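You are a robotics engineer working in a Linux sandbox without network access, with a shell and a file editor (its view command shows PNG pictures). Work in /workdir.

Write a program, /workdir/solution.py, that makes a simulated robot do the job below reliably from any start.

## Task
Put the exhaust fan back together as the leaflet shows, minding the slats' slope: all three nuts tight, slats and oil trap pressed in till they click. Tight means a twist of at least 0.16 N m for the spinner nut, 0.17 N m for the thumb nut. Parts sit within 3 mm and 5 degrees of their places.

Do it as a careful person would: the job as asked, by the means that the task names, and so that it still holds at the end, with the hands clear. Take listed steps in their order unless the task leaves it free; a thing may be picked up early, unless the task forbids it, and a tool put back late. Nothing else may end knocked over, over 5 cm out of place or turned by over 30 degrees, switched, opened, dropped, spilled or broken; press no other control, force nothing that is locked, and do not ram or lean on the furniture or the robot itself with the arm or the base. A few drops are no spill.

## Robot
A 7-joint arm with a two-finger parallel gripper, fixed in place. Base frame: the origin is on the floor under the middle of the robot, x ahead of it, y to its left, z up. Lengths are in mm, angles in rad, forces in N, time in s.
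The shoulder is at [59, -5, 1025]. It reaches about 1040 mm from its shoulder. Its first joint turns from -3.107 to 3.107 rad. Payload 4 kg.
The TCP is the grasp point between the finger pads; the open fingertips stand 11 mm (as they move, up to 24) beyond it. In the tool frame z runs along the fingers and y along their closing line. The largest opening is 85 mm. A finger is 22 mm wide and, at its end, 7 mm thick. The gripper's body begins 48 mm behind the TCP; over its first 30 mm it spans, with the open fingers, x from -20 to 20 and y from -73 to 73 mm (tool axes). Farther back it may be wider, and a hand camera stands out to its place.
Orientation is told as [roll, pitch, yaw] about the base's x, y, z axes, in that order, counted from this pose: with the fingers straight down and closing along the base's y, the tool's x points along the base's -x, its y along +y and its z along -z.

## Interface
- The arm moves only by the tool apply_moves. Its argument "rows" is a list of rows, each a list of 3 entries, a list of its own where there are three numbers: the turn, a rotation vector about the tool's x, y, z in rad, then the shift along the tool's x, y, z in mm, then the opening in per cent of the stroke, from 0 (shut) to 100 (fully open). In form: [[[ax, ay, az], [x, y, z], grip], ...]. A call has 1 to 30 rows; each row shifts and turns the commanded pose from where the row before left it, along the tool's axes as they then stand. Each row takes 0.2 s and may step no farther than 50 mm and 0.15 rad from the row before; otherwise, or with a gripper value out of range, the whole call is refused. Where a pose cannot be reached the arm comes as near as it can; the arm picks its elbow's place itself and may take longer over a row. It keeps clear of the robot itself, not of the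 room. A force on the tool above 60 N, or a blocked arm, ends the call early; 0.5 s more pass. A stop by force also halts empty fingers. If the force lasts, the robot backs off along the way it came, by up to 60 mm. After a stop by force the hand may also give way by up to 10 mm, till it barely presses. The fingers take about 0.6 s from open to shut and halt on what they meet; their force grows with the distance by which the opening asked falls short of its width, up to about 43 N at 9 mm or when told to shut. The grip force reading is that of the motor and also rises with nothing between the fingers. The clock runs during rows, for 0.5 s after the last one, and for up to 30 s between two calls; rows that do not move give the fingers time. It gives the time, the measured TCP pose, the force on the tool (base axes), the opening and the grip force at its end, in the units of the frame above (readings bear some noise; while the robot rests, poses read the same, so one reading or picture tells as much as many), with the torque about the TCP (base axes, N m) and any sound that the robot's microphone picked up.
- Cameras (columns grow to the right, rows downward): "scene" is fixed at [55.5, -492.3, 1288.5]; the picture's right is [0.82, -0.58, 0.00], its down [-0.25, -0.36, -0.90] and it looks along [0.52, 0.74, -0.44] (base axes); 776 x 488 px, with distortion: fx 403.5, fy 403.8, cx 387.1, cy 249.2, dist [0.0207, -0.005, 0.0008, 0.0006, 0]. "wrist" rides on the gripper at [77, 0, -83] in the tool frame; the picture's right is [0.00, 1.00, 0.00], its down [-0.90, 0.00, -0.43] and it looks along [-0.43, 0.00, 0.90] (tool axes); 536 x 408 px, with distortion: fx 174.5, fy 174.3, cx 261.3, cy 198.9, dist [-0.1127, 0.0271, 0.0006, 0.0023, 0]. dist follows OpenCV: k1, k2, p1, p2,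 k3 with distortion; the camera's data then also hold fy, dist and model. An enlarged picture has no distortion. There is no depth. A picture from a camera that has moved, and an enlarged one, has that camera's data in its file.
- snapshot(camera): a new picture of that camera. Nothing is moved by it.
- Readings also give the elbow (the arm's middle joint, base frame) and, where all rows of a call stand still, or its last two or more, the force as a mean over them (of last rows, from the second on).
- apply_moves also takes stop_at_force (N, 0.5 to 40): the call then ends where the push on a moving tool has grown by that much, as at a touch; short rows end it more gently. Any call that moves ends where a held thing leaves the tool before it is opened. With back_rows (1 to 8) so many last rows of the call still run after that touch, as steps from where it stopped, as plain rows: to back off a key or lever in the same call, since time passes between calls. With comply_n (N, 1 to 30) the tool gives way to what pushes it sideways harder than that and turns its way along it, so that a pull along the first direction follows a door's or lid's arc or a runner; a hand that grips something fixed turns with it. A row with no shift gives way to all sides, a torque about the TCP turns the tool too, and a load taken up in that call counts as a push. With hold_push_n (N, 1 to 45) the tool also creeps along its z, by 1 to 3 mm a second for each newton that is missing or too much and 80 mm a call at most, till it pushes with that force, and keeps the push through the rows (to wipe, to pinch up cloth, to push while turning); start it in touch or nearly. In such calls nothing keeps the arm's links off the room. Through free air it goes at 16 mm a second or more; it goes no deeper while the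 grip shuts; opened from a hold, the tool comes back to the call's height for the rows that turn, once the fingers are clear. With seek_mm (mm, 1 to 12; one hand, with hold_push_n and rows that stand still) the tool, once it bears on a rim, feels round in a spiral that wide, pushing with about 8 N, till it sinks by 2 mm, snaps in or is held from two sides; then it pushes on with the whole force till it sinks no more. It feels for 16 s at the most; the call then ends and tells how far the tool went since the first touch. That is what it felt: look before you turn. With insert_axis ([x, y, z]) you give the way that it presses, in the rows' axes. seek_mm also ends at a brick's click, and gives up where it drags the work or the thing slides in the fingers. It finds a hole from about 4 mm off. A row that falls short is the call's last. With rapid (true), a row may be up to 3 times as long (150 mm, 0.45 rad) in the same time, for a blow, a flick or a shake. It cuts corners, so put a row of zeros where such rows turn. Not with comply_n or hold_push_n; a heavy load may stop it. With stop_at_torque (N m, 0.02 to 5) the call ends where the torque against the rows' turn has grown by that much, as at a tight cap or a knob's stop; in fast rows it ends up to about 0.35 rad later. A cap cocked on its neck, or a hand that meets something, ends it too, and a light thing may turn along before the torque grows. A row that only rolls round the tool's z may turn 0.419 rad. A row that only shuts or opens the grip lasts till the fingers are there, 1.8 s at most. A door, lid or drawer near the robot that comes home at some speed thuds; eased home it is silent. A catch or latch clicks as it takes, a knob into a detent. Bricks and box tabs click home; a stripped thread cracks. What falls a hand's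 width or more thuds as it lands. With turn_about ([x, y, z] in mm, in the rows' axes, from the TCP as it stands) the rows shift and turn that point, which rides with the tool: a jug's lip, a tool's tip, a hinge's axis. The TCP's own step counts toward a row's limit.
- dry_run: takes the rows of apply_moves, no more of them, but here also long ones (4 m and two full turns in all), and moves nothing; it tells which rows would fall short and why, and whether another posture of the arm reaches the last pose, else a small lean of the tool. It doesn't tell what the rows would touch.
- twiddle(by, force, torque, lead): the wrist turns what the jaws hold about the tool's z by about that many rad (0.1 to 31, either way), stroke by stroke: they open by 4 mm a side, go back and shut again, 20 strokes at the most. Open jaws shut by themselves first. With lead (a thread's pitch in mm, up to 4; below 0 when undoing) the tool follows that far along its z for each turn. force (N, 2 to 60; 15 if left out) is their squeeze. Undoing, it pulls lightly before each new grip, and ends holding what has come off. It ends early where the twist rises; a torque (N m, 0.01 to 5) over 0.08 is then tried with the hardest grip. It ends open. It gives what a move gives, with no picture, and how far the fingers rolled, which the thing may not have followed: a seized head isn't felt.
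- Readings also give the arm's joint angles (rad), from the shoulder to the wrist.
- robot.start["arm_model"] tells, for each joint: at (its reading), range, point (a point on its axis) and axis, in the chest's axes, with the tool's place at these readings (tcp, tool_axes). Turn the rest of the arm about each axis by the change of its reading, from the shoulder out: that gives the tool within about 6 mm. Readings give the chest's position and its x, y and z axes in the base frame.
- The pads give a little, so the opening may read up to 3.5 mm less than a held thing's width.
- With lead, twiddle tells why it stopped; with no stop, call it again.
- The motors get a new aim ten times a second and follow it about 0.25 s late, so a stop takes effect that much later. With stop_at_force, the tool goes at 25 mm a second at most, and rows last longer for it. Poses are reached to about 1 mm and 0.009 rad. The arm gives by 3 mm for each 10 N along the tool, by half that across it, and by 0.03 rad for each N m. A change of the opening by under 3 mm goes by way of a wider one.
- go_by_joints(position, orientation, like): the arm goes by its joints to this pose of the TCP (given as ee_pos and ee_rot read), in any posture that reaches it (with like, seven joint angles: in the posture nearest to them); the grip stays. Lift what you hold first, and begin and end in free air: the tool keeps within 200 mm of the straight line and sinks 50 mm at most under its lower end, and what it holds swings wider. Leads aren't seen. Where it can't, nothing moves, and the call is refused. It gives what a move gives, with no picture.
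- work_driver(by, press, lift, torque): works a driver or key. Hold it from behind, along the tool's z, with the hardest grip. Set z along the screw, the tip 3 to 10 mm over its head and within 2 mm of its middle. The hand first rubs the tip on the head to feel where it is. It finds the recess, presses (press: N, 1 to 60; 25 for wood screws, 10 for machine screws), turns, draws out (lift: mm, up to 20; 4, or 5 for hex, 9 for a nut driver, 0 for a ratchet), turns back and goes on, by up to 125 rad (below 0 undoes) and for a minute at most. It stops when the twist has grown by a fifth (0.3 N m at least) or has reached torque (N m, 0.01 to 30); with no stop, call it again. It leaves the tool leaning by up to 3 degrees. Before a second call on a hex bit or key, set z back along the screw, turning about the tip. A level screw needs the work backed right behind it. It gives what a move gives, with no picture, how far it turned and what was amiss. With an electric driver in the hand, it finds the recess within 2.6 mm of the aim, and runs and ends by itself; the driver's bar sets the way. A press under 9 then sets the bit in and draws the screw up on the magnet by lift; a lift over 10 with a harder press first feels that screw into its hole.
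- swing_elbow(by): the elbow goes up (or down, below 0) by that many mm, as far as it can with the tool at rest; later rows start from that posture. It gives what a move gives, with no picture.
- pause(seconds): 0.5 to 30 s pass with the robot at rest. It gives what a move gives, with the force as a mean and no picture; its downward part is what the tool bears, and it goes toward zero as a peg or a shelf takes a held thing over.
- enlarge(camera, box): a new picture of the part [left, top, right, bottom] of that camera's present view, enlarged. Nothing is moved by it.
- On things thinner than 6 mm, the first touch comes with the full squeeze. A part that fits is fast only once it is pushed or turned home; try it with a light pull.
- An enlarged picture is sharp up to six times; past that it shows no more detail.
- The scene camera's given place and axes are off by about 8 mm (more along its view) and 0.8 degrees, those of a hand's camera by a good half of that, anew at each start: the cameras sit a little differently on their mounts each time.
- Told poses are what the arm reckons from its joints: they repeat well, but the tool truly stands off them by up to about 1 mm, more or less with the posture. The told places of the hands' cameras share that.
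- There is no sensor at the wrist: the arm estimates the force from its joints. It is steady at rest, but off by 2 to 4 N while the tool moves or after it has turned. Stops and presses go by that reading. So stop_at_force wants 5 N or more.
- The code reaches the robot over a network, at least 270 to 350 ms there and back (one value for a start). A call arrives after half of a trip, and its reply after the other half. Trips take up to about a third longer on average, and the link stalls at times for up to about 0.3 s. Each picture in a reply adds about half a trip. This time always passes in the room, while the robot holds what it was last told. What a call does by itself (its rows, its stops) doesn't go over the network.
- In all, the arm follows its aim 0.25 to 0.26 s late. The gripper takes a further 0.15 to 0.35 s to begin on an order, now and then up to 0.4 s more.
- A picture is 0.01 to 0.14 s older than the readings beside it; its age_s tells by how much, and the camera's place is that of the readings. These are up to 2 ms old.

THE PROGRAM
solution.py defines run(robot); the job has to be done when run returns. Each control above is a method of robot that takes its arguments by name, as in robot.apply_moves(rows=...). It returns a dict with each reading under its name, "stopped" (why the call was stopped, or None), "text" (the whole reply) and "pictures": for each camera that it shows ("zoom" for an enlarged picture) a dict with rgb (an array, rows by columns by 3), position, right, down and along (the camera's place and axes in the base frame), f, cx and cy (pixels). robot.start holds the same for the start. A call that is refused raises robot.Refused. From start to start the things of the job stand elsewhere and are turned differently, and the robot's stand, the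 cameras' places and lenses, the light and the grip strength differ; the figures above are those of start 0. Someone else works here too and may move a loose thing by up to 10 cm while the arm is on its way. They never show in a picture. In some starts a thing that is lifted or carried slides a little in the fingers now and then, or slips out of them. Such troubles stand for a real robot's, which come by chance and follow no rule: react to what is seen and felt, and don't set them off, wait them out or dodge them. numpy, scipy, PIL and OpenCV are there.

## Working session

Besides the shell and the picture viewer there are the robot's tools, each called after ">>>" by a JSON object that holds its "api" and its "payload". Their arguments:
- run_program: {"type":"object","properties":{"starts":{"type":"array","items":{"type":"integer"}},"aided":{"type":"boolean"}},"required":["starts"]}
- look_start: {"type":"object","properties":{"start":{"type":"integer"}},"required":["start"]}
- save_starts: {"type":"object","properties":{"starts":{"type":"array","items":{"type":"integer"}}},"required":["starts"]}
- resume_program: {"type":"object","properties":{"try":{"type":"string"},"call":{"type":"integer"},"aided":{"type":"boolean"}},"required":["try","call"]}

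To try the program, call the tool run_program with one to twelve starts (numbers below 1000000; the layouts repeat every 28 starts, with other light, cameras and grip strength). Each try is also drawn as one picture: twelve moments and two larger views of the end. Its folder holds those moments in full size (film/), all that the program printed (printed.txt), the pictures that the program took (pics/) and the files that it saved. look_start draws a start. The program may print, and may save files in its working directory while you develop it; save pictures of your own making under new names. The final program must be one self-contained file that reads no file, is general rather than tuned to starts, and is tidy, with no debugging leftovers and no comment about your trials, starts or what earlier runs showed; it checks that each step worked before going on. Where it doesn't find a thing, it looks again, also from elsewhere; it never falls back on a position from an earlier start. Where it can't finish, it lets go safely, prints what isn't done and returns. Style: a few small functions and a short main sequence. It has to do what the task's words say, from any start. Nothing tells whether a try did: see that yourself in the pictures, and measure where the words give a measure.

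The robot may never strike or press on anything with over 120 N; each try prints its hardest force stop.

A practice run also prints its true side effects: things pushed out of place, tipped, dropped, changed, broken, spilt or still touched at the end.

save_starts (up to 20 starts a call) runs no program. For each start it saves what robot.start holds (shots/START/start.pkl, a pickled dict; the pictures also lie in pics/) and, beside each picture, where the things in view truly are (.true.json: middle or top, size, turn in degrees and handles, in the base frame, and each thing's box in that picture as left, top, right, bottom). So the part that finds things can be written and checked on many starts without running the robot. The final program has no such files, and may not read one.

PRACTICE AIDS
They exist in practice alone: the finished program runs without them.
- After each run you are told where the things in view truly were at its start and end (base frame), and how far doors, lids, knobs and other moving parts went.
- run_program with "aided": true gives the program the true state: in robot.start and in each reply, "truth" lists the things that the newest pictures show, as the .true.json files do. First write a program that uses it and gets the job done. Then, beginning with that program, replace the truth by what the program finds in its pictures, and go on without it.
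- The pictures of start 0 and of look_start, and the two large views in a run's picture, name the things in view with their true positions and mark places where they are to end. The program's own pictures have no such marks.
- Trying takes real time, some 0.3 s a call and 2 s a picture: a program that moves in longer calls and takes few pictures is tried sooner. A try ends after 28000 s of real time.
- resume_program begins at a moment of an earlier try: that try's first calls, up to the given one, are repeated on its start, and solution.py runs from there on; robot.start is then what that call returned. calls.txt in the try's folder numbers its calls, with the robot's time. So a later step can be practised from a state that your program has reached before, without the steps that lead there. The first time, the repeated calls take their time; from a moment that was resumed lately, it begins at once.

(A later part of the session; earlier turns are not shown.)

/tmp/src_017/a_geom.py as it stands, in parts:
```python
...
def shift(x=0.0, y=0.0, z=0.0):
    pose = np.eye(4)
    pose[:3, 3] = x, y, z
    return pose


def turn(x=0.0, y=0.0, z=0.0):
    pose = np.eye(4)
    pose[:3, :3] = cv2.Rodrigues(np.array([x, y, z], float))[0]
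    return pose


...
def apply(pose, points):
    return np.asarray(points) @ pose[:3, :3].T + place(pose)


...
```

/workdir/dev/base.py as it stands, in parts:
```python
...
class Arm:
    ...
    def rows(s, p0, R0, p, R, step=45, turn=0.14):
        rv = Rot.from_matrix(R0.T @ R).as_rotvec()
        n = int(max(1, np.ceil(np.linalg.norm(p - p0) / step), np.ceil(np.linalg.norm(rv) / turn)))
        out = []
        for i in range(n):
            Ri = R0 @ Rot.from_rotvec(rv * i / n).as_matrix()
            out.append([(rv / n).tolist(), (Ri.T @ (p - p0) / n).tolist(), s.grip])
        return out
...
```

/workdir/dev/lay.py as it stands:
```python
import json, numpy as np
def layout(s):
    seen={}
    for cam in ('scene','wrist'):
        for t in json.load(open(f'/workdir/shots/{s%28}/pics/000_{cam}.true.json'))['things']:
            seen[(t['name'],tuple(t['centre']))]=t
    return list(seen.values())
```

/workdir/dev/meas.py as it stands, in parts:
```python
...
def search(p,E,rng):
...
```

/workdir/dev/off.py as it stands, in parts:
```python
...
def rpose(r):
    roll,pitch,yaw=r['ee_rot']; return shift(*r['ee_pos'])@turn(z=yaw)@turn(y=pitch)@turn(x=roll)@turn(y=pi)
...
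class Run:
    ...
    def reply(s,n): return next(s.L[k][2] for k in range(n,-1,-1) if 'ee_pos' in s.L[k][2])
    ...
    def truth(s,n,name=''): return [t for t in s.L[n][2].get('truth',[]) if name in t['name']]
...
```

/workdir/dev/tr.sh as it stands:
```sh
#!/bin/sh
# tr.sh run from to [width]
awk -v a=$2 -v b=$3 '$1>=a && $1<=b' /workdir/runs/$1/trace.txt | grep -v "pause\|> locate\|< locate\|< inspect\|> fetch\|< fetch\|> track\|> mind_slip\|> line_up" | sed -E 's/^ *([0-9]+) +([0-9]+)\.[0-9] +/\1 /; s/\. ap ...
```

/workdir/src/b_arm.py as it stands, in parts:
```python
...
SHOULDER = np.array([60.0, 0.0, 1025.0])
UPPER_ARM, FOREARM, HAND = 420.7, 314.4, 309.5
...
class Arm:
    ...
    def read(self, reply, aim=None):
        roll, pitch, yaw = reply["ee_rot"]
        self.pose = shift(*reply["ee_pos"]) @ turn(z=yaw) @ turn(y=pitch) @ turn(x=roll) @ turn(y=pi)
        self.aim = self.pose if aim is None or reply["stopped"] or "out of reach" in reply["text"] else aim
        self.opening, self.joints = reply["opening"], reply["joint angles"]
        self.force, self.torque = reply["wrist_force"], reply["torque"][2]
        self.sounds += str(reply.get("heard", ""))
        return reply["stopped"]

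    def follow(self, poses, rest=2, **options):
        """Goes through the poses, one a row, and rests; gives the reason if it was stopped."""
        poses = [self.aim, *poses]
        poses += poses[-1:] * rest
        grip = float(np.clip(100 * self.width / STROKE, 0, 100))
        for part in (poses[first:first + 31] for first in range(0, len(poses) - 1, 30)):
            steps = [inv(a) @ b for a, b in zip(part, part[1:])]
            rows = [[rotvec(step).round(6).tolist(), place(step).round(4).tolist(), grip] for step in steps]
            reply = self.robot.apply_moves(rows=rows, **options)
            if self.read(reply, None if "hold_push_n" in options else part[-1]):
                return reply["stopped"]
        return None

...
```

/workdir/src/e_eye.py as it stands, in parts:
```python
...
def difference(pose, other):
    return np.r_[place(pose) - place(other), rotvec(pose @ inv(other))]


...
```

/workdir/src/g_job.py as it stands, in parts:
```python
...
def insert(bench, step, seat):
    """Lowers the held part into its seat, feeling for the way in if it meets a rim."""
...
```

```bash
cd /workdir && for s in 8 15; do echo == $s; grep "!!" runs/018_start$s/trace.txt | cut -c1-120; done; n=$(grep "not between" runs/018_start8/trace.txt | awk '{print $1}'); m=$(awk -v n=$n '$1<n && /< line_up/ {x=$1} END{print x}' runs/018_start8/trace.txt); sh dev/tr.sh 018_start8 $m $n 130 | head -50
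```

```text
== 8
 224  508.4     !! pick the frame is no longer where it was
 533 1331.4   !! tighten the nut is not between the fingers
== 15
  46  100.1     !! line_up the arm was held up: stopped in row 1: the held thing left the tool; the commanded pose is no
 566 1340.8   !! tighten the nut is not between the fingers
 801 1822.7       !! track the housing is not where it was
426 . 6 [789.9 42.2 883.7] F [-0.1 1.33 0.82] Tz 0.05 op 24.4 
426 < line_up <789.51 42.11 869.16 y7.2 l6.1> 
426 truth [([669.0 118.0 795.0] -82.0 0) ([788.0 43.0 874.0] 18.0 0) ([765.0 223.0 848.0] 75.0 0)]
427 . 11 {_force: 10} [788.9 41.9 876.0] F [-2.37 -2.53 4.64] Tz 0.06 op 24.0 ["stop 10: FORCE
427 > start_thread 
428 . 8 [788.9 42.2 876.1] F [-1.2 -1.2 -0.3] Tz -0.44 op 24.0 
429 . 16 [789.2 41.2 876.0] F [1.6 -2.3 -0.8] Tz -0.12 op 23.1 
429 > release 0
430 . 3 [788.7 42.2 875.8] F [0.67 -1.53 0.03] Tz -0.08 op 35.2 
431 . 3 [788.7 42.2 875.9] F [0.31 -1.33 0.12] Tz -0.12 op 35.2 
432 . 10 [787.6 42.8 870.1] F [0.23 -1.27 -0.42] Tz 0.0 op 36.3 
433 . 3 [788.1 41.4 869.6] F [-0.25 -0.17 -1.58] Tz -0.08 op 36.3 
434 . 3 [786.9 41.7 869.6] F [-0.62 -1.46 -0.57] Tz -0.03 op 36.3 
435 . 12 [789.3 41.2 869.7] F [1.1 0.7 -0.1] Tz 0.19 op 36.3 
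436 . 3 [788.7 41.5 869.6] F [-1.26 0.73 -0.28] Tz 0.03 op 24.4 
437 . 23 [788.7 42.1 869.1] F [-0.5 -5.2 -1.4] Tz -0.03 op 24.4 
438 . 3 [788.6 42.1 869.1] F [-0.2 -0.8 -1.28] Tz -0.02 op 36.7 
439 . 23 [788.5 40.4 869.2] F [-0.1 1.0 -0.4] Tz -0.05 op 36.7 
440 . 3 [788.4 40.5 869.6] F [0.11 0.66 0.05] Tz 0.02 op 23.5 
441 . 23 [788.4 43.0 869.1] F [1.7 -3.6 -0.3] Tz -0.1 op 23.1 
442 . 3 [788.8 44.1 868.8] F [0.91 -1.32 -1.61] Tz -0.13 op 36.7 
443 . 23 [788.6 40.1 869.5] F [-0.1 0.8 -0.2] Tz -0.04 op 36.7 
444 . 3 [788.5 40.0 869.4] F [-0.62 0.56 -0.02] Tz 0.13 op 24.9 
445 . 23 [788.0 43.1 869.0] F [0.4 -4.1 -0.6] Tz 0.01 op 23.1 
446 . 3 [788.2 43.8 869.4] F [0.33 -1.6 -2.11] Tz -0.03 op 36.7 
447 . 23 [787.7 41.0 869.6] F [0.4 -1.3 -1.8] Tz 0.04 op 36.7 
448 . 3 [788.2 40.7 869.8] F [0.38 -1.09 -1.13] Tz 0.18 op 24.9 
449 . 23 [787.8 43.3 869.4] F [-0.6 -1.7 -1.0] Tz 0.1 op 23.1 
450 . 3 [787.8 43.6 869.4] F [-0.59 -1.19 -1.2] Tz 0.17 op 36.7 
451 . 23 [787.9 40.1 869.1] F [0.3 -0.1 -1.9] Tz 0.03 op 36.7 
452 . 3 [788.0 40.0 869.0] F [1.71 -0.24 -1.43] Tz 0.03 op 24.9 
453 . 23 [787.2 43.0 869.1] F [-1.1 -2.3 -1.3] Tz 0.04 op 23.1 
454 . 3 [787.4 43.9 869.7] F [0.17 -1.01 -1.97] Tz -0.18 op 36.7 
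455 . 23 [787.2 40.8 869.4] F [0.2 -0.2 -1.3] Tz 0.01 op 36.7 
456 . 3 [787.7 40.5 869.6] F [0.93 0.18 -0.98] Tz 0.01 op 24.9 
457 . 23 [786.9 42.8 868.9] F [1.9 -4.1 -1.2] Tz 0.08 op 23.1 
458 . 3 [786.8 44.0 869.3] F [1.01 -1.51 -2.18] Tz -0.1 op 36.7 
459 . 23 [787.0 40.5 869.4] F [0.0 0.5 -0.8] Tz 0.02 op 36.7 
460 . 3 [787.6 40.5 869.6] F [1.19 0.12 -0.63] Tz 0.12 op 24.9 
461 . 23 [786.9 42.2 869.4] F [2.6 -3.6 -1.1] Tz 0.14 op 23.1 
462 . 3 [786.6 43.6 869.4] F [0.4 -1.97 -1.38] Tz -0.09 op 36.7 
463 . 23 [786.4 40.4 869.6] F [1.9 0.3 -1.1] Tz 0.12 op 36.7 
464 . 3 [787.3 40.3 869.8] F [2.91 -0.32 -0.8] Tz 0.15 op 24.4 
465 . 23 [786.7 41.2 869.6] F [1.5 -4.1 -0.6] Tz -0.02 op 23.1 
466 . 3 [786.8 41.3 869.6] F [-0.49 -1.41 -0.88] Tz 0.03 op 36.7 
467 . 23 [785.6 40.5 868.9] F [0.8 -0.9 0.1] Tz 0.05 op 36.7 
468 . 3 [787.0 40.1 869.4] F [2.27 -0.35 -0.18] Tz 0.03 op 24.4 
469 . 23 [786.4 38.7 869.5] F [3.4 -5.8 0.4] Tz 0.05 op 23.1 
470 . 3 [786.4 38.7 869.4] F [0.84 -0.79 -0.36] Tz -0.02 op 36.7 
471 . 23 [786.2 40.6 869.0] F [0.2 -0.4 -1.2] Tz 0.13 op 36.7 
```

```bash
cd /workdir && cat > dev/tight.py <<'E'
"one line a tighten test"
import re,sys
for run in sys.argv[1:]:
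    L=open(f'/workdir/runs/{run}/trace.txt').read().split('\n'); print('==',run)
    for i,l in enumerate(L):
        if '> screw' in l: name=l.split('screw')[1].split()[0]; t0=float(l.split()[1]); k=0
        if '< tighten' in l:
            k+=1; j=i-1; rows=[]
            while re.search(r'\d {7}\. ',L[j]): rows.insert(0,L[j]); j-=1
            v=[(float(m[1]),float(m[2])) for m in (re.search(r'Tz (\S+) op (\S+)',r) for r in rows)]
            if 'True' in l or '-v' in sys.argv: print(l.split()[0],name[:5],k,f'{float(l.split()[1])-t0:.0f}s',l.split()[-1],f'tw {(v[-5][0]+v[-4][0]-v[-2][0]-v[-1][0])/2:.2f}','T',*[f'{100*a:.0f}' for a,b in v[1:-5]],'op',*[b for a,b in v[1:-5]])
E
python3 dev/tight.py $(ls runs | grep 018_)
```

```text
== 018_start0Traceback (most recent call last):
  File "/workdir/dev/tight.py", line 8, in <module>
    k+=1; j=i-1; rows=[]
    ^
NameError: name 'k' is not defined
```

```bash
cd /workdir && sed -i "s/if '> screw' in l: name=l.split('screw')/if '> install' in l: name=l.split('install')/; s/\\\\d {7}\\\\. /\\\\d {5}\\\\. /" dev/tight.py && python3 dev/tight.py $(ls runs | grep 018_) | cut -c1-170;  sh dev/tr.sh 018_start8 472 533 100 | awk 'NR%4==2'
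```

```text
== 018_start0
257 spinn 2 218s True tw 0.85 T -6 12 -9 0 91 op 31.6 31.2 30.8 30.0 30.0
== 018_start1
203 spinn 2 214s True tw 0.62 T 5 11 75 op 30.4 29.6 30.0
363 thumb 2 331s True tw 0.26 T -12 9 7 -3 -10 4 -16 -16 13 21 26 41 op 24.8 24.8 24.8 24.8 24.8 24.8 24.4 23.7 23.1 23.1 23.1 23.7
511 thumb 3 371s True tw 0.30 T -11 -8 33 op 24.1 23.7 23.1
== 018_start10
240 spinn 2 313s True tw 0.66 T -11 27 19 10 0 67 op 31.9 31.9 31.6 30.8 30.0 29.5
380 thumb 3 267s True tw 0.27 T 10 -3 -5 21 33 34 43 op 24.8 24.4 23.6 23.2 23.2 23.2 23.6
475 thumb 2 221s True tw 0.35 T -17 3 25 21 16 29 47 op 24.0 23.2 23.2 23.2 23.2 23.2 23.6
== 018_start13
242 spinn 2 298s True tw 0.34 T 1 10 -15 9 59 op 31.5 31.2 30.4 29.6 30.0
383 thumb 3 262s True tw 0.31 T 14 24 49 op 23.9 23.2 23.6
497 thumb 3 259s True tw 0.12 T -10 -9 33 op 23.9 23.6 23.2
== 018_start15
257 spinn 2 224s True tw 0.27 T -2 1 -9 29 42 op 31.6 31.2 30.4 29.5 30.4
424 thumb 2 342s True tw 0.17 T -11 -2 -14 -20 -6 -15 4 21 2 op 24.8 24.8 24.4 23.6 23.2 23.2 23.2 23.2 23.6
638 thumb 4 545s True tw 0.18 T 3 -3 -9 17 op 24.4 24.0 23.2 23.2
== 018_start2
210 spinn 2 238s True tw 0.28 T -6 10 -5 -12 1 -10 -7 op 31.5 31.9 31.9 31.5 31.2 30.4 29.6
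351 thumb 3 258s True tw 0.08 T -16 25 op 23.6 23.2
445 thumb 2 222s True tw 0.12 T -6 -6 16 36 op 23.2 23.2 23.2 23.2
== 018_start3
201 spinn 2 211s True tw 0.37 T -1 45 62 op 29.9 29.7 30.4
329 thumb 2 231s True tw 0.28 T -7 16 24 20 24 16 -13 -4 -1 -33 10 25 op 23.9 23.9 23.9 24.4 24.8 24.8 24.8 24.8 23.9 23.7 23.2 23.7
542 thumb 3 462s True tw 0.16 T -16 14 32 op 23.7 23.2 23.7
== 018_start4
207 spinn 2 223s True tw 0.68 T -4 12 14 2 -2 87 op 32.0 31.6 31.2 30.8 29.6 30.0
425 thumb 7 473s True tw 0.37 T -20 22 -10 1 -18 -32 -34 -24 19 op 24.1 24.4 24.8 24.8 24.8 24.4 24.1 23.1 23.1
523 thumb 2 233s True tw 0.27 T 21 28 21 32 16 26 -1 3 6 50 op 24.4 24.4 24.8 24.8 24.8 24.8 24.4 24.1 23.1 23.1
== 018_start8
208 spinn 2 235s True tw 0.50 T 7 29 16 37 14 12 10 61 op 31.2 31.7 31.9 31.9 31.7 30.8 29.9 29.7
396 thumb 2 341s True tw 0.09 T -4 8 8 3 1 13 23 22 44 op 24.9 24.9 24.9 24.0 23.5 23.1 23.1 23.1 23.5
593 thumb 3 524s True tw 0.42 T 0 -11 -7 12 40 op 24.9 24.4 23.5 23.1 23.1
== 018_start9
207 spinn 2 220s True tw 0.14 T 21 op 29.6
353 thumb 2 322s True tw 0.09 T -7 24 16 28 26 op 24.0 23.1 23.1 23.1 23.1
471 thumb 3 274s True tw 0.17 T -26 7 op 23.6 23.1
473 . 23 [785.5 40.4 868.8] F [0.8 -4.7 -1.6] Tz 0.03 op 23.1 
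477 . 23 [785.6 39.6 869.2] F [1.3 -4.4 -1.4] Tz 0.04 op 23.1 
481 . 23 [785.2 38.4 870.0] F [1.5 -4.8 0.0] Tz 0.08 op 23.1 
485 . 23 [784.6 38.7 869.2] F [4.2 -4.4 -1.2] Tz -0.03 op 23.1 
489 . 3 [784.4 38.7 869.5] F [3.98 -3.05 -0.55] Tz -0.03 op 24.4 
493 . 3 [784.4 38.6 869.4] F [4.32 -3.25 -1.62] Tz -0.03 op 24.4 
497 . 3 [784.2 38.6 869.3] F [0.98 -4.4 -0.07] Tz 0.02 op 24.4 
504 < tighten False 
508 . 3 [783.6 38.4 869.3] F [0.17 -0.67 -1.18] Tz 0.06 op 36.7 
512 . 3 [783.1 44.3 869.6] F [-0.06 -2.13 -0.47] Tz 0.01 op 36.3 
516 . 3 [783.8 38.8 870.1] F [3.44 -3.28 -0.11] Tz 0.12 op 24.0 
523 < tighten False 
527 . 3 [784.6 36.9 869.4] F [0.38 -0.89 -0.76] Tz -0.07 op 37.2 
531 . 3 [794.3 34.2 874.7] F [3.54 -2.34 -0.91] Tz -0.13 op 36.3 
533 > free_hand 
```

```bash
cd /workdir && awk '$1>=197 && $1<=207' runs/018_start9/trace.txt | cut -c1-130; python3 - <<'E'
exec(open('/workdir/dev/off.py').read())
R=Run('018_start8')
for n in list(range(434,440))+list(range(524,534)): r=R.L[n][2]; print(n,len(R.L[n][1].get('rows',[])),r['t'],r['ee_pos'],r['ee_rot'],r['joint angles'],r['opening'])
print(R.L[530][2]['text'][:200],R.L[530][2].keys())
E
```

```text
 197  461.0   . apply 12  [624.1, 209.2, 841.1] F [-1.9, -1.2, -2.4] Tz -0.12 op 42.8 
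 198  462.9   . apply 3  [624.4, 209.3, 841.4] F [-1.55, -1.29, -2.88] Tz -0.08 op 31.6 
 199  468.2   . apply 19  [624.2, 209.5, 841.6] F [-3.5, -3.6, -1.6] Tz 0.29 op 31.6 
 200  470.1   . apply 3  [625.2, 208.8, 840.7] F [-1.83, -1.78, -1.78] Tz 0.14 op 42.8 
 201  473.8     . apply 12  [624.9, 208.8, 840.9] F [0.4, -1.7, -0.5] Tz 0.01 op 42.8 
 202  475.6     . apply 3  [624.0, 210.0, 841.3] F [-1.06, -0.89, -0.23] Tz 0.21 op 29.6 
 203  477.3     . apply 4  [624.1, 210.0, 841.1] F [-1.19, 1.04, -1.63] Tz 0.42 op 30.4 
 204  478.9     . apply 4  [624.0, 209.7, 841.0] F [-1.85, -0.16, -2.4] Tz 0.38 op 31.3 
 205  480.3     . pause 0 {'econds': 0.5} [624.0, 209.7, 841.1] F [-2.27, 0.11, -1.95] Tz 0.38 op 31.3 
 206  481.7     . pause 0 {'econds': 0.5} [624.1, 209.6, 841.1] F [-1.99, 0.89, -2.09] Tz 0.34 op 31.3 
 207  483.5     . apply 3  [625.1, 209.1, 841.0] F [-0.59, -0.64, -1.67] Tz 0.18 op 43.5 
 207  483.5   < tighten True 
 207  483.5   > release 
434 3 1034.3 [786.9, 41.7, 869.6] [-0.003, 0.304, -3.087] [-0.093, 0.976, -0.374, 0.969, 0.384, 0.949, -0.202] 36.3
435 12 1037.6 [789.3, 41.2, 869.7] [0.004, 0.304, -1.784] [-0.164, 1.281, -0.733, 0.333, 0.405, 1.522, 1.302] 36.3
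436 3 1039.5 [788.7, 41.5, 869.6] [-0.002, 0.304, -1.786] [-0.159, 1.286, -0.733, 0.319, 0.405, 1.536, 1.304] 24.4
437 23 1044.9 [788.7, 42.1, 869.1] [-0.002, 0.308, 1.894] [0.188, 1.229, 0.031, 0.347, 0.276, 1.522, -1.435] 24.4
438 3 1047.2 [788.6, 42.1, 869.1] [-0.002, 0.308, 1.892] [0.188, 1.227, 0.031, 0.351, 0.276, 1.52, -1.436] 36.7
439 23 1052.7 [788.5, 40.4, 869.2] [0.005, 0.302, -1.782] [-0.169, 1.276, -0.738, 0.353, 0.412, 1.511, 1.297] 36.7
524 11 1305.9 [782.6, 40.8, 869.8] [0.005, 0.304, -1.789] [-0.178, 1.229, -0.609, 0.442, 0.279, 1.456, 1.304] 36.1
525 3 1307.8 [783.1, 40.7, 869.5] [-0.002, 0.3, -1.787] [-0.168, 1.243, -0.606, 0.403, 0.279, 1.484, 1.311] 24.4
526 23 1310.6 [784.1, 37.0, 869.2] [0.005, 0.311, -2.791] [-0.131, 0.97, -0.346, 0.974, 0.239, 0.934, 0.208] 25.3
527 3 1312.5 [784.6, 36.9, 869.4] [0.007, 0.31, -2.796] [-0.127, 0.97, -0.342, 0.974, 0.239, 0.934, 0.202] 37.2
528 10 1315.3 [788.5, 44.6, 871.2] [-0.005, 0.307, -1.785] [-0.141, 1.276, -0.6, 0.311, 0.272, 1.538, 1.325] 37.6
529 3 1317.2 [786.0, 47.1, 871.7] [-0.011, 0.305, -1.777] [-0.14, 1.272, -0.6, 0.314, 0.272, 1.543, 1.328] 22.9
530 23 1322.6 [792.2, 35.8, 873.9] [-0.007, 0.314, 1.883] [0.209, 1.234, 0.23, 0.319, 0.091, 1.534, -1.396] 21.1
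531 3 1325.3 [794.3, 34.2, 874.7] [-0.016, 0.323, 1.88] [0.211, 1.229, 0.234, 0.333, 0.096, 1.518, -1.401] 36.3
532 17 1329.5 [788.3, 39.6, 870.4] [-0.002, 0.302, -2.59] [-0.15, 1.016, -0.374, 0.876, 0.187, 1.026, 0.463] 36.1
533 3 1331.4 [788.3, 39.7, 870.4] [-0.003, 0.3, -2.592] [-0.15, 1.016, -0.374, 0.876, 0.187, 1.026, 0.463] 0.0
t: 1322.6
ee_pos: [792.2, 35.8, 873.9]
ee_rot: [-0.007, 0.314, 1.883]
wrist_force: [4.3, -8.9, 0.2]
torque: [0.14, -0.14, 0.27]
opening: 21.1
finger_force: 0.0
joint angles: [0.209, 1.234, 0.23, 0.319 dict_keys(['stopped', 'text', 't', 'ee_pos', 'ee_rot', 'wrist_force', 'torque', 'opening', 'finger_force', 'joint angles', 'elbow', "joints allow a turn about the tool's z of", 'chest position', 'chest axes', 'truth', 'pictures'])
```

```bash
cd /workdir && cat > dev/tight.py <<'E'
"one line a screw"
exec(open('/workdir/dev/off.py').read())
for run in sys.argv[1:]:
    R=Run(run); T=open(f'/workdir/runs/{run}/trace.txt').read().split('\n')
    for i,l in enumerate(T):
        if '> start_thread' not in l: continue
        a=int(l.split()[0]); b=next((int(x.split()[0]) for x in T[i:] if '> height_over' in x),None)
        if b is None: continue
        H=lambda ns:next(t for n in ns for t in R.truth(n,'housing') if R.L[n][0]=='enlarge')
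        h0,h1=H(range(a,0,-1)),H(range(b,b+9))
        tests=[int(x.split()[0]) for x in T[i:] if '< tighten' in x and int(x.split()[0])<=b]
        st=[n for n in range(a+5,b) if len(R.L[n][1].get('rows',[]))>5 and R.L[n][1]['rows'][0][2]*.85<R.reply(n-1)['opening']-1]
        print(run[9:],a,'strokes',len(st),f"lean {np.arccos(-rpose(R.reply(st[0]))[2,2]):.1f} rows {len(R.L[st[0]][1]['rows'])}",'drift',np.array(R.reply(st[-1]-1)['ee_pos'])-R.reply(st[1]-1)['ee_pos'],'housing',np.array(h1['centre'])[:2]-h0['centre'][:2],h1['yaw']-h0['yaw'],'stops',[n for n in range(a,b) if R.L[n][2]['stopped']],f"{R.reply(b)['t']-R.reply(a)['t']:.0f}s",'tests',len(tests))
        if '-s' in os.environ.get('V',''): print('     ',*[f"{R.reply(n-1)['opening']}>{R.reply(n)['opening']}/{R.reply(n)['finger_force']:.0f}" for n in st])
        for n in tests[-1:]:
            k=n
            while R.L[k][0]=='pause' or R.L[k][1]['rows'][0][2]>0: k-=1
            e=k
            while R.L[k][1]['rows'][0][2]==0: k-=1
            v=[R.L[j][2] for j in range(k+1,e+1)]
            print('     T',*[f"{100*r['torque'][2]:.0f}" for r in v],'|',*[f"{100*R.L[j][2]['torque'][2]:.0f}" for j in range(e+1,n+1)],'op',*[f"{r['opening']-min(q['opening'] for q in v):.1f}"for r in v])
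E
python3 dev/tight.py $(ls runs | grep 018_) | cut -c1-170; grep -h "^ 526 " runs/018_start8/trace.txt | cut -c1-200
```

```text
0 191 strokes 8 lean 0.0 rows 19 drift [-0.4  0.3  0.4] housing [0. 0.] -1.0 stops [] 187s tests 2
     T -6 12 -9 0 91 | 82 83 -1 -2 -3 op 1.6 1.2 0.8 0.0 0.0
1 139 strokes 8 lean 0.0 rows 19 drift [-0.3 -0.4 -0.3] housing [0. 0.] 0.0 stops [] 181s tests 2
     T 5 11 75 | 66 69 7 6 5 op 0.8 0.0 0.4
1 258 strokes 16 lean 0.3 rows 22 drift [-4.  -0.5  0.4] housing [-3.  0.] 0.0 stops [] 300s tests 2
     T -12 9 7 -3 -10 4 -16 -16 13 21 26 41 | 36 18 -1 1 1 op 1.7 1.7 1.7 1.7 1.7 1.7 1.3 0.6 0.0 0.0 0.0 0.6
1 393 strokes 17 lean 0.3 rows 23 drift [-6.1  2.5 -0.1] housing [-5.  4.] 0.0 stops [] 338s tests 3
     T -11 -8 33 29 27 | 1 4 -8 op 1.0 0.6 0.0 0.6 1.3
10 173 strokes 8 lean 0.0 rows 19 drift [ 0.8 -0.2  0.3] housing [0. 0.] -1.0 stops [] 181s tests 2
     T -11 27 19 10 0 67 | 73 51 -4 -3 -4 op 2.4 2.4 2.1 1.3 0.5 0.0
10 298 strokes 9 lean 0.0 rows 19 drift [0.5 0.3 0.4] housing [0. 1.] 0.0 stops [] 229s tests 3
     T 10 -3 -5 21 33 34 43 40 66 | 43 42 10 op 1.6 1.2 0.4 0.0 0.0 0.0 0.4 0.8 1.2
10 407 strokes 8 lean 0.0 rows 19 drift [-0.2  0.1  0.5] housing [ 0. -1.] 0.0 stops [] 185s tests 2
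     T -17 3 25 21 16 29 47 | 32 17 -10 -11 -10 op 0.8 0.0 0.0 0.0 0.0 0.0 0.4
13 176 strokes 10 lean 0.0 rows 17 drift [ 0.4  0.6 -0.5] housing [0. 1.] -1.0 stops [] 183s tests 2
     T 1 10 -15 9 59 | 27 31 -6 -5 -4 op 1.9 1.6 0.8 0.0 0.4
13 297 strokes 9 lean 0.0 rows 19 drift [0.  0.7 0.9] housing [0. 0.] 0.0 stops [] 228s tests 3
     T 14 24 49 46 29 | 39 3 10 op 0.7 0.0 0.4 0.7 1.5
13 411 strokes 9 lean 0.0 rows 19 drift [-0.4  0.   0.6] housing [1. 0.] 0.0 stops [] 225s tests 3
     T -10 -9 33 17 16 | 26 22 -12 op 0.7 0.4 0.0 0.7 1.1
15 189 strokes 8 lean 0.0 rows 19 drift [ 0.2 -0.1  0.5] housing [0. 0.] -1.0 stops [189] 185s tests 2
     T -2 1 -9 29 42 | 37 18 -3 0 1 op 2.1 1.7 0.9 0.0 0.9
15 312 strokes 18 lean 0.6 rows 20 drift [-0.7 -1.1 -0.3] housing [-2.  0.] 0.0 stops [350, 378] 311s tests 2
     T -11 -2 -14 -20 -6 -15 4 21 2 24 17 | 8 9 -1 op 1.6 1.6 1.2 0.4 0.0 0.0 0.0 0.0 0.4 0.8 1.2
15 456 strokes 17 lean 0.3 rows 23 drift [-1.   4.9  1.7] housing [-17.   2.] -6.0 stops [559] 316s tests 2
     T 18 15 37 39 3 21 12 8 16 39 60 | 47 29 21 20 20 op 1.6 1.6 1.6 1.6 1.6 1.6 1.2 0.4 0.0 0.0 0.0
2 140 strokes 8 lean 0.0 rows 19 drift [-0.7  0.4  0.4] housing [0. 0.] -1.0 stops [140] 196s tests 2
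     T -6 10 -5 -12 1 -10 -7 30 23 | 20 17 -20 op 1.9 2.3 2.3 1.9 1.6 0.8 0.0 0.8 1.6
2 266 strokes 9 lean 0.0 rows 19 drift [-0.3  1.   1.3] housing [-1.  1.] 0.0 stops [] 226s tests 3
     T -16 25 20 16 | 21 21 -1 op 0.4 0.0 0.7 1.1
2 378 strokes 8 lean 0.0 rows 19 drift [ 0.2 -0.3  0.1] housing [-1.  0.] 0.0 stops [] 188s tests 2
     T -6 -6 16 36 15 9 | 23 2 -3 op 0.0 0.0 0.0 0.0 0.4 1.1
3 137 strokes 8 lean 0.0 rows 19 drift [-0.1  0.4  0.3] housing [-1.  1.] 0.0 stops [] 181s tests 2
     T -1 45 62 | 42 41 1 4 5 op 0.2 0.0 0.7
3 256 strokes 8 lean 0.0 rows 19 drift [0.  0.3 0. ] housing [ 1. -1.] 0.0 stops [] 201s tests 2
     T -7 16 24 20 24 16 -13 -4 -1 -33 10 25 | 16 18 -8 -12 -11 op 0.7 0.7 0.7 1.2 1.6 1.6 1.6 1.6 0.7 0.5 0.0 0.5
3 457 strokes 9 lean 0.0 rows 19 drift [-0.6 -0.7  0.1] housing [0. 0.] -1.0 stops [] 230s tests 3
     T -16 14 32 28 19 | 9 17 -2 op 0.5 0.0 0.5 0.7 1.2
4 140 strokes 8 lean 0.0 rows 19 drift [0.6 0.  0.2] housing [0. 1.] 0.0 stops [] 189s tests 2
     T -4 12 14 2 -2 87 | 78 62 0 1 2 op 2.4 2.0 1.6 1.2 0.0 0.4
4 262 strokes 16 lean 0.0 rows 19 drift [0.  0.3 0.3] housing [0. 0.] 0.0 stops [] 437s tests 7
     T -20 22 -10 1 -18 -32 -34 -24 19 | 16 -2 -30 -30 -30 op 1.0 1.3 1.7 1.7 1.7 1.3 1.0 0.0 0.0
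4 451 strokes 8 lean 0.0 rows 19 drift [0.1 0.1 0.2] housing [0. 0.] 0.0 stops [] 202s tests 2
     T 21 28 21 32 16 26 -1 3 6 50 | 38 31 8 7 7 op 1.3 1.3 1.7 1.7 1.7 1.7 1.3 1.0 0.0 0.0
8 139 strokes 8 lean 0.0 rows 19 drift [-0.1  0.  -0.3] housing [-1.  0.] -1.0 stops [139] 194s tests 2
     T 7 29 16 37 14 12 10 61 | 49 58 1 4 3 op 1.5 2.0 2.2 2.2 2.0 1.1 0.2 0.0
8 293 strokes 16 lean 0.3 rows 22 drift [-4.5 -1.9  0.3] housing [-2. -2.] 1.0 stops [] 308s tests 2
     T -4 8 8 3 1 13 23 22 44 8 30 | 1 8 12 op 1.8 1.8 1.8 0.9 0.4 0.0 0.0 0.0 0.4 0.9 1.3
8 427 strokes 17 lean 0.3 rows 23 drift [-2.4  6.6  2.1] housing [-18.   6.] -4.0 stops [427, 526] 317s tests 2
     T -11 12 12 32 45 | 34 17 12 16 12 op 0.0 0.0 0.0 0.0 0.4
9 145 strokes 8 lean 0.0 rows 19 drift [-0.3  0.3  0.3] housing [-2.  1.] 0.0 stops [145] 178s tests 2
     T 21 42 38 | 38 34 18 op 0.0 0.8 1.7
9 262 strokes 14 lean 0.3 rows 25 drift [-4.3 -0.9 -0.2] housing [-4. -3.] -1.0 stops [] 289s tests 2
     T -7 24 16 28 26 31 29 | 23 32 10 op 0.9 0.0 0.0 0.0 0.0 0.9 1.4
9 385 strokes 9 lean 0.0 rows 19 drift [-0.7 -0.1  0.1] housing [ 1. -1.] 0.0 stops [] 228s tests 3
     T -26 7 7 9 | -2 -4 -14 op 0.5 0.0 0.5 1.4
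 526 1310.6   . apply 23  [784.1, 37.0, 869.2] F [-0.4, -0.7, 0.7] Tz -0.06 op 25.3 ['stopped in row 10: the held thing left the tool; the commanded pose is now the measured one']
```

```bash
cd /workdir && python3 - <<'E'
exec(open('/workdir/dev/off.py').read())
R=Run('018_start8'); aim=rpose(R.reply(434))
for n in range(435,490):
    for a,s,g in R.L[n][1]['rows']: aim=aim@shift(*s)@turn(*a)
    r=R.reply(n); P=rpose(r)
    if n%2==0: print(n,difference(P,aim)*[1,1,1,1000,1000,1000],r['opening'],np.array(r['joint angles']),np.array(r['wrist_force']).round(0),f'{norm(apply(P,[0,0,-HAND])-SHOULDER):.0f}',[t['centre'][:2]+[t['yaw']] for t in r.get('truth',[]) if 'housing' in t['name']])
E
```

```text
436 [-0.56  1.35 -0.28  4.31  1.01 -1.52] 24.4 [-0.16  1.29 -0.73  0.32  0.41  1.54  1.3 ] [-2.  1. -0.] 725 [[669.0, 118.0, -82.0]]
438 [-0.44 -1.99 -0.35 -6.97 -4.36 -6.71] 36.7 [ 0.19  1.23  0.03  0.35  0.28  1.52 -1.44] [ 0.  1. -1.] 724 [[669.0, 118.0, -82.0]]
440 [-0.86  0.35 -0.28  0.94 -5.09 -1.59] 23.5 [-0.17  1.27 -0.74  0.35  0.41  1.51  1.29] [-0.  0.  0.] 723 [[669.0, 118.0, -82.0]]
442 [-0.24  0.01 -0.65  0.3  -0.91 -4.01] 36.7 [ 0.19  1.23  0.06  0.34  0.24  1.52 -1.42] [ 1.  0. -1.] 725 [[669.0, 118.0, -82.0]]
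444 [-0.77 -0.15 -0.48 -0.41 -1.87 -3.7 ] 24.9 [-0.17  1.28 -0.72  0.34  0.39  1.52  1.3 ] [-2. -0.  0.] 724 [[669.0, 118.0, -82.0]]
446 [-0.84 -0.29 -0.05 -2.51  1.16  2.1 ] 36.7 [ 0.19  1.23  0.07  0.34  0.24  1.53 -1.42] [ 1.  0. -2.] 725 [[669.0, 118.0, -83.0]]
448 [-1.07  0.55 -0.08  0.75 -6.02  0.11] 24.9 [-0.17  1.27 -0.74  0.36  0.41  1.51  1.3 ] [ 0. -1. -1.] 723 [[669.0, 118.0, -82.0]]
450 [-1.24 -0.49 -0.04  2.84  0.97 -0.31] 36.7 [ 0.19  1.23  0.06  0.35  0.24  1.52 -1.42] [-1. -1. -1.] 724 [[669.0, 118.0, -83.0]]
452 [-1.27 -0.15 -0.88  2.69 -6.45 -3.9 ] 24.9 [-0.17  1.27 -0.72  0.37  0.39  1.5   1.29] [ 3. -0. -1.] 722 [[669.0, 118.0, -83.0]]
454 [-1.64 -0.19  0.26  0.31 -0.91 -2.01] 36.7 [ 0.19  1.22  0.04  0.36  0.26  1.51 -1.43] [ 1. -0. -1.] 724 [[669.0, 118.0, -83.0]]
456 [-1.57  0.35 -0.28  1.95 -0.43 -3.11] 24.9 [-0.17  1.28 -0.73  0.34  0.4   1.52  1.3 ] [ 1.  1. -1.] 723 [[669.0, 118.0, -83.0]]
458 [-2.24 -0.09 -0.14 -4.74 -1.6  -5.31] 36.7 [ 0.19  1.22  0.04  0.37  0.26  1.51 -1.44] [ 0. -0. -3.] 723 [[669.0, 118.0, -83.0]]
460 [-1.67  0.35 -0.28  3.5  -2.72 -2.71] 24.9 [-0.17  1.28 -0.73  0.35  0.41  1.52  1.3 ] [ 2. -0. -0.] 723 [[669.0, 118.0, -83.0]]
462 [-2.44 -0.49 -0.04  1.53 -4.53 -1.83] 36.7 [ 0.19  1.21  0.07  0.39  0.23  1.49 -1.43] [-1. -1. -1.] 722 [[668.0, 118.0, -83.0]]
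464 [-1.97  0.15 -0.07 -1.01 -4.67 -2.59] 24.4 [-0.17  1.27 -0.71  0.37  0.39  1.5   1.3 ] [ 4. -1. -0.] 722 [[668.0, 118.0, -83.0]]
466 [-2.24 -2.79  0.16 -3.79 -1.28 -4.31] 36.7 [ 0.19  1.22  0.05  0.37  0.25  1.51 -1.43] [-1. -1. -1.] 723 [[668.0, 118.0, -83.0]]
468 [-2.27 -0.05 -0.47  4.08 -4.79 -2.3 ] 24.4 [-0.17  1.27 -0.7   0.36  0.37  1.5   1.3 ] [ 3. -1. -0.] 721 [[668.0, 117.0, -83.0]]
470 [-2.64 -5.39 -0.04 -6.3  -0.12 -3.9 ] 36.7 [ 0.19  1.21  0.07  0.38  0.24  1.5  -1.42] [ 1. -0. -1.] 722 [[667.0, 117.0, -83.0]]
472 [-3.07  0.35 -0.67  1.14 -4.16 -3.3 ] 24.9 [-0.17  1.26 -0.69  0.38  0.36  1.49  1.3 ] [-0. -0. -1.] 721 [[667.0, 117.0, -83.0]]
474 [-3.54 -0.29  0.56  0.61 -1.81  0.29] 36.7 [ 0.2   1.21  0.07  0.39  0.23  1.5  -1.42] [-1. -1. -1.] 721 [[667.0, 117.0, -83.0]]
476 [-3.37  0.45 -0.47  0.53 -6.96 -5.19] 24.9 [-0.18  1.25 -0.71  0.4   0.38  1.48  1.29] [ 3. -1. -0.] 719 [[667.0, 117.0, -83.0]]
478 [ -3.34  -4.59  -0.14  -7.85   1.39 -10.5 ] 36.7 [ 0.2   1.21  0.11  0.38  0.2   1.5  -1.42] [-1. -0. -1.] 723 [[667.0, 117.0, -83.0]]
480 [-3.97 -0.15  0.33  3.3  -3.65 -3.  ] 24.9 [-0.17  1.25 -0.67  0.39  0.34  1.49  1.3 ] [ 4. -2. -1.] 720 [[667.0, 117.0, -83.0]]
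482 [-3.84 -5.69  0.57 -5.35  0.2  -2.9 ] 36.7 [ 0.2   1.2   0.14  0.4   0.17  1.49 -1.41] [-0.  0. -1.] 721 [[667.0, 117.0, -83.0]]
484 [-4.17 -0.15 -0.37  0.53 -6.96 -5.19] 24.9 [-0.17  1.24 -0.64  0.41  0.31  1.47  1.3 ] [ 3.  0. -1.] 719 [[667.0, 117.0, -83.0]]
486 [-4.44 -5.39 -0.33 -9.14 -1.06 -9.91] 36.7 [ 0.21  1.2   0.18  0.41  0.14  1.49 -1.41] [ 1. -0. -1.] 721 [[666.0, 117.0, -84.0]]
488 [-3.46 -2.27 -0.23 -1.93 -5.92 -0.6 ] 24.4 [-0.17  1.01 -0.43  0.91  0.25  1.    0.44] [ 1. -1. -0.] 660 [[666.0, 117.0, -84.0]]
```

```bash
cd /workdir && python3 - <<'E'
exec(open('/workdir/dev/off.py').read())
for run,a0,b0 in (('018_start8',434,488),('018_start9',268,320),('018_start1',264,320),('018_start15',318,348)):
  R=Run(run)
  for name,f in dict(plain=lambda a,s:shift(*s)@turn(*a),after=lambda a,s:turn(*a)@shift(*s),half=lambda a,s:turn(*np.array(a)/2)@shift(*s)@turn(*np.array(a)/2),r1=lambda a,s:shift(*np.round(s,1))@turn(*a),r2=lambda a,s:shift(*np.round(s,2))@turn(*a),r13=lambda a,s:shift(*np.round(s,1))@turn(*np.round(a,3))).items():
    aim=rpose(R.reply(a0)); E=[]
    for n in range(a0+1,b0):
        for a,s,g in R.L[n][1]['rows']: aim=aim@f(a,s)
        E.append(difference(rpose(R.reply(n)),aim)*[1,1,1,1000,1000,1000])
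    print(run,name,np.median(E[-8:],0)-np.median(E[:8],0))
  print(R.L[a0+7][1]['rows'][2],R.L[a0+8][1]['rows'][2])
E
```

```text
018_start8 plain [-3.8  -2.96  0.06 -2.88  2.99 -1.29]
018_start8 after [-14.2   -3.5    0.06  -2.88   2.99  -1.29]
018_start8 half [-9.1  -3.23  0.06 -2.88  2.99 -1.29]
018_start8 r1 [ 0.57 -2.49  0.35 -2.88  2.99 -1.29]
018_start8 r2 [-4.43 -2.96  0.25 -2.88  2.99 -1.29]
018_start8 r13 [ 0.57 -2.5   0.35 -2.56  2.76 -1.24]
[[-0.034925, 0.0, 0.112903], [0.0078, -0.2415, 0.0231], 24.705882352941178] [[-0.0, 0.0, -0.0], [0.0, 0.0, 0.0], 42.94117647058823]
018_start9 plain [-4.12 -1.38  0.02  0.38  0.28 -1.3 ]
018_start9 after [-12.91  -5.27   0.02   0.38   0.28  -1.3 ]
018_start9 half [-8.5  -3.35  0.02  0.38  0.28 -1.3 ]
018_start9 r1 [-0.31  0.18  0.15  0.38  0.28 -1.3 ]
018_start9 r2 [-4.69 -1.66  0.2   0.38  0.28 -1.3 ]
018_start9 r13 [-0.32  0.22  0.15 -1.7   0.27 -2.45]
[[-0.034477, -0.0, 0.111456], [0.0075, -0.2384, 0.0227], 24.705882352941178] [[-0.0, -0.0, 0.0], [0.0, 0.0, 0.0], 42.94117647058823]
018_start1 plain [-3.78  0.7   0.15  1.   -4.84  2.62]
018_start1 after [-13.82   0.06   0.19   1.    -4.84   2.62]
018_start1 half [-8.82  0.38  0.17  1.   -4.84  2.62]
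018_start1 r1 [ 0.6   0.73  0.19  1.   -4.84  2.62]
018_start1 r2 [-4.75  0.64  0.33  1.   -4.84  2.62]
018_start1 r13 [ 0.6   0.74  0.18  1.69 -4.79  0.61]
[[-0.0, -0.0, -0.0], [-0.0, 0.0, 0.0], 42.94117647058823] [[0.033774, 0.0, -0.109181], [0.0184, 0.2336, -0.0143], 42.94117647058823]
018_start15 plain [-2.51 -0.4   5.89  0.73 -2.01 -1.44]
018_start15 after [-19.25  -6.55   5.88   0.73  -2.01  -1.44]
018_start15 half [-10.87  -3.39   5.89   0.73  -2.01  -1.44]
018_start15 r1 [ 0.25  0.88  0.05  0.73 -2.01 -1.44]
018_start15 r2 [-3.15 -0.63  6.04  0.73 -2.01 -1.44]
018_start15 r13 [ 0.25  0.91  0.1  -2.09 -2.59 -0.82]
[[0.0, 0.0, -0.0], [-0.0, -0.0, 0.0], 24.705882352941178] [[-0.06538, -0.0, 0.095565], [0.0359, -0.9782, 0.048], 24.705882352941178]
```

```bash
cd /workdir && python3 - <<'E'
exec(open('/workdir/dev/off.py').read())
D=[]
for s in (0,1,2,3,4,8,9,10,13,15):
  R=Run(f'018_start{s}')
  for n in range(1,len(R.L)):
    name,kw,r=R.L[n]
    if name!='apply_moves' or r['stopped'] or 'out of reach' in r['text'] or len(kw['rows'])<5: continue
    aim=rpose(R.reply(n-1))
    for a,t,g in kw['rows']: aim=aim@shift(*np.round(t,1))@turn(*a)
    D.append((s,n,min(r['joint angles'][3],R.reply(n-1)['joint angles'][3]),norm(difference(rpose(r),aim)[:3]),r['joint angles'][2],r['joint angles'][3],len(kw['rows'])))
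D=np.array(D)
for lo,hi in zip((0,.3,.4,.5,.6,.8,1.2),(.3,.4,.5,.6,.8,1.2,3)):
    e=D[(D[:,2]>=lo)&(D[:,2]<hi),3]; print(lo,hi,len(e),np.percentile(e,[50,90,97,100]))
print(D[(D[:,3]>4)&(D[:,2]>.42)][:25])
for j in (.2,.3,.4,.5,.6): print(j,np.sqrt(UPPER_ARM**2+FOREARM**2+2*UPPER_ARM*FOREARM*np.cos(j)))
E
V=-s python3 dev/tight.py 018_start15 018_start9 018_start4| grep -v "  T " | cut -c1-250
```

```text
0 0.3 77 [0.84 1.68 2.92 3.15]
0.3 0.4 379 [ 1.02  3.1   5.25 16.12]
0.4 0.5 229 [ 0.91  4.58  6.84 11.31]
0.5 0.6 152 [0.82 1.73 4.23 9.14]
0.6 0.8 328 [0.67 1.65 2.99 7.38]
0.8 1.2 722 [0.71 1.68 3.16 5.24]
1.2 3 1028 [0.77 2.01 3.66 5.9 ]
[[  0.   191.     0.91   4.46  -0.74   0.92  10.  ]
 [  1.   139.     1.66   4.05  -0.55   1.68   9.  ]
 [  1.   141.     0.59   9.14   0.22   1.08  28.  ]
 [  1.   696.     1.52   4.14  -0.04   1.55  15.  ]
 [  1.   697.     1.52   4.62  -0.04   1.52   6.  ]
 [  2.   139.     1.02   4.8   -0.52   1.03  10.  ]
 [  2.   506.     0.67   4.8   -0.84   0.67   7.  ]
 [  2.   533.     0.57   4.06  -0.53   0.57   7.  ]
 [  2.   628.     0.55   6.01  -0.2    1.79  30.  ]
 [  3.    54.     1.38   4.05  -0.05   1.38   7.  ]
 [  3.   137.     1.79   4.59   0.04   1.8    9.  ]
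 [  3.   139.     1.22   5.9    0.78   1.22  28.  ]
 [  3.   348.     1.12   4.73  -0.56   1.12  27.  ]
 [  3.   372.     0.5    5.54  -0.66   0.78  30.  ]
 [  3.   725.     1.48   4.5   -0.14   1.48   7.  ]
 [  3.   765.     1.71   4.39  -0.4    1.74  15.  ]
 [  4.    54.     1.74   4.92  -0.09   1.77  22.  ]
 [  4.    56.     1.77   4.73  -0.13   1.8    7.  ]
 [  4.   140.     1.18   4.71  -0.47   1.18  10.  ]
 [  4.   610.     1.59   4.29  -0.35   1.59   7.  ]
 [  8.   138.     1.12   5.24  -0.41   1.12   9.  ]
 [  8.   509.     0.43   5.3   -0.6    0.43  23.  ]
 [  8.   524.     0.44   4.7   -0.61   0.44  11.  ]
 [  8.   624.     1.24   4.08  -0.42   1.24   7.  ]
 [  8.   653.     1.37   4.24  -0.18   1.37   7.  ]]
0.2 731.5045447886589
0.3 727.0191856761206
0.4 720.756400234716
0.5 712.732888960122
0.6 702.9701019811903
15 189 strokes 8 lean 0.0 rows 19 drift [ 0.2 -0.1  0.5] housing [0. 0.] -1.0 stops [189] 185s tests 2
      31.2>30.8/8 30.0>29.5/5 30.4>29.5/5 30.4>29.5/5 30.4>29.5/6 30.4>29.5/5 30.4>29.5/5 31.6>31.6/11
15 312 strokes 18 lean 0.6 rows 20 drift [-0.7 -1.1 -0.3] housing [-2.  0.] 0.0 stops [350, 378] 311s tests 2
      24.4>24.0/7 24.8>24.8/10 24.8>23.2/6 24.0>23.2/6 24.4>23.2/6 24.4>23.2/5 24.4>23.6/6 24.0>21.1/0 24.4>23.2/6 24.0>23.2/5 24.0>23.2/5 24.0>23.2/5 24.4>23.2/5 24.4>23.2/6 24.0>21.1/1 24.8>23.2/5 23.2>24.8/10 24.0>24.0/6
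15 456 strokes 17 lean 0.3 rows 23 drift [-1.   4.9  1.7] housing [-17.   2.] -6.0 stops [559] 316s tests 2
      23.2>23.2/6 24.4>23.2/5 24.8>23.2/5 24.8>23.2/6 24.8>23.2/6 24.8>23.2/5 24.8>23.2/6 24.8>23.2/5 24.8>23.2/6 24.8>23.2/5 24.8>23.2/6 24.4>23.2/6 24.4>23.2/6 24.4>23.2/5 24.8>24.8/10 23.6>20.8/0 22.1>20.8/0
9 145 strokes 8 lean 0.0 rows 19 drift [-0.3  0.3  0.3] housing [-2.  1.] 0.0 stops [145] 178s tests 2
      31.6>31.6/11 32.0>32.0/11 32.0>32.0/11 31.6>31.6/12 31.3>31.3/10 30.4>29.9/6 29.9>29.6/6 31.6>31.6/11
9 262 strokes 14 lean 0.3 rows 25 drift [-4.3 -0.9 -0.2] housing [-4. -3.] -1.0 stops [] 289s tests 2
      24.8>23.1/7 24.8>24.8/10 24.0>23.1/6 24.8>24.8/9 23.6>23.1/6 24.8>24.8/12 23.6>23.1/7 24.8>24.8/11 23.6>23.1/7 24.8>24.8/11 23.6>23.1/7 24.8>24.8/10 24.8>24.8/10 24.5>24.5/10
9 385 strokes 9 lean 0.0 rows 19 drift [-0.7 -0.1  0.1] housing [ 1. -1.] 0.0 stops [] 228s tests 3
      23.1>23.1/5 23.6>23.1/6 23.6>23.1/6 23.6>23.1/6 23.6>23.1/6 23.6>23.1/6 23.6>23.1/6 24.8>24.0/8 24.8>24.8/11
4 140 strokes 8 lean 0.0 rows 19 drift [0.6 0.  0.2] housing [0. 1.] 0.0 stops [] 189s tests 2
      30.0>29.6/6 30.4>29.6/8 30.4>29.6/9 30.4>29.6/9 30.4>29.6/9 30.4>29.6/9 30.4>29.6/8 31.6>31.2/17
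4 262 strokes 16 lean 0.0 rows 19 drift [0.  0.3 0.3] housing [0. 0.] 0.0 stops [] 437s tests 7
      24.8>24.8/16 24.8>24.8/17 24.8>24.8/17 24.4>24.4/16 23.7>23.1/10 23.7>23.1/9 23.7>23.1/9 24.8>24.1/16 23.1>23.7/16 23.7>23.1/11 24.1>23.7/13 24.1>23.7/12 24.4>23.7/15 24.4>23.7/15 24.4>24.1/15 24.4>24.1/14
4 451 strokes 8 lean 0.0 rows 19 drift [0.1 0.1 0.2] housing [0. 0.] 0.0 stops [] 202s tests 2
      24.1>23.1/9 23.7>23.1/8 23.7>23.1/9 23.7>23.1/8 23.7>23.1/9 23.7>23.1/9 23.7>23.1/9 24.8>23.1/13
```

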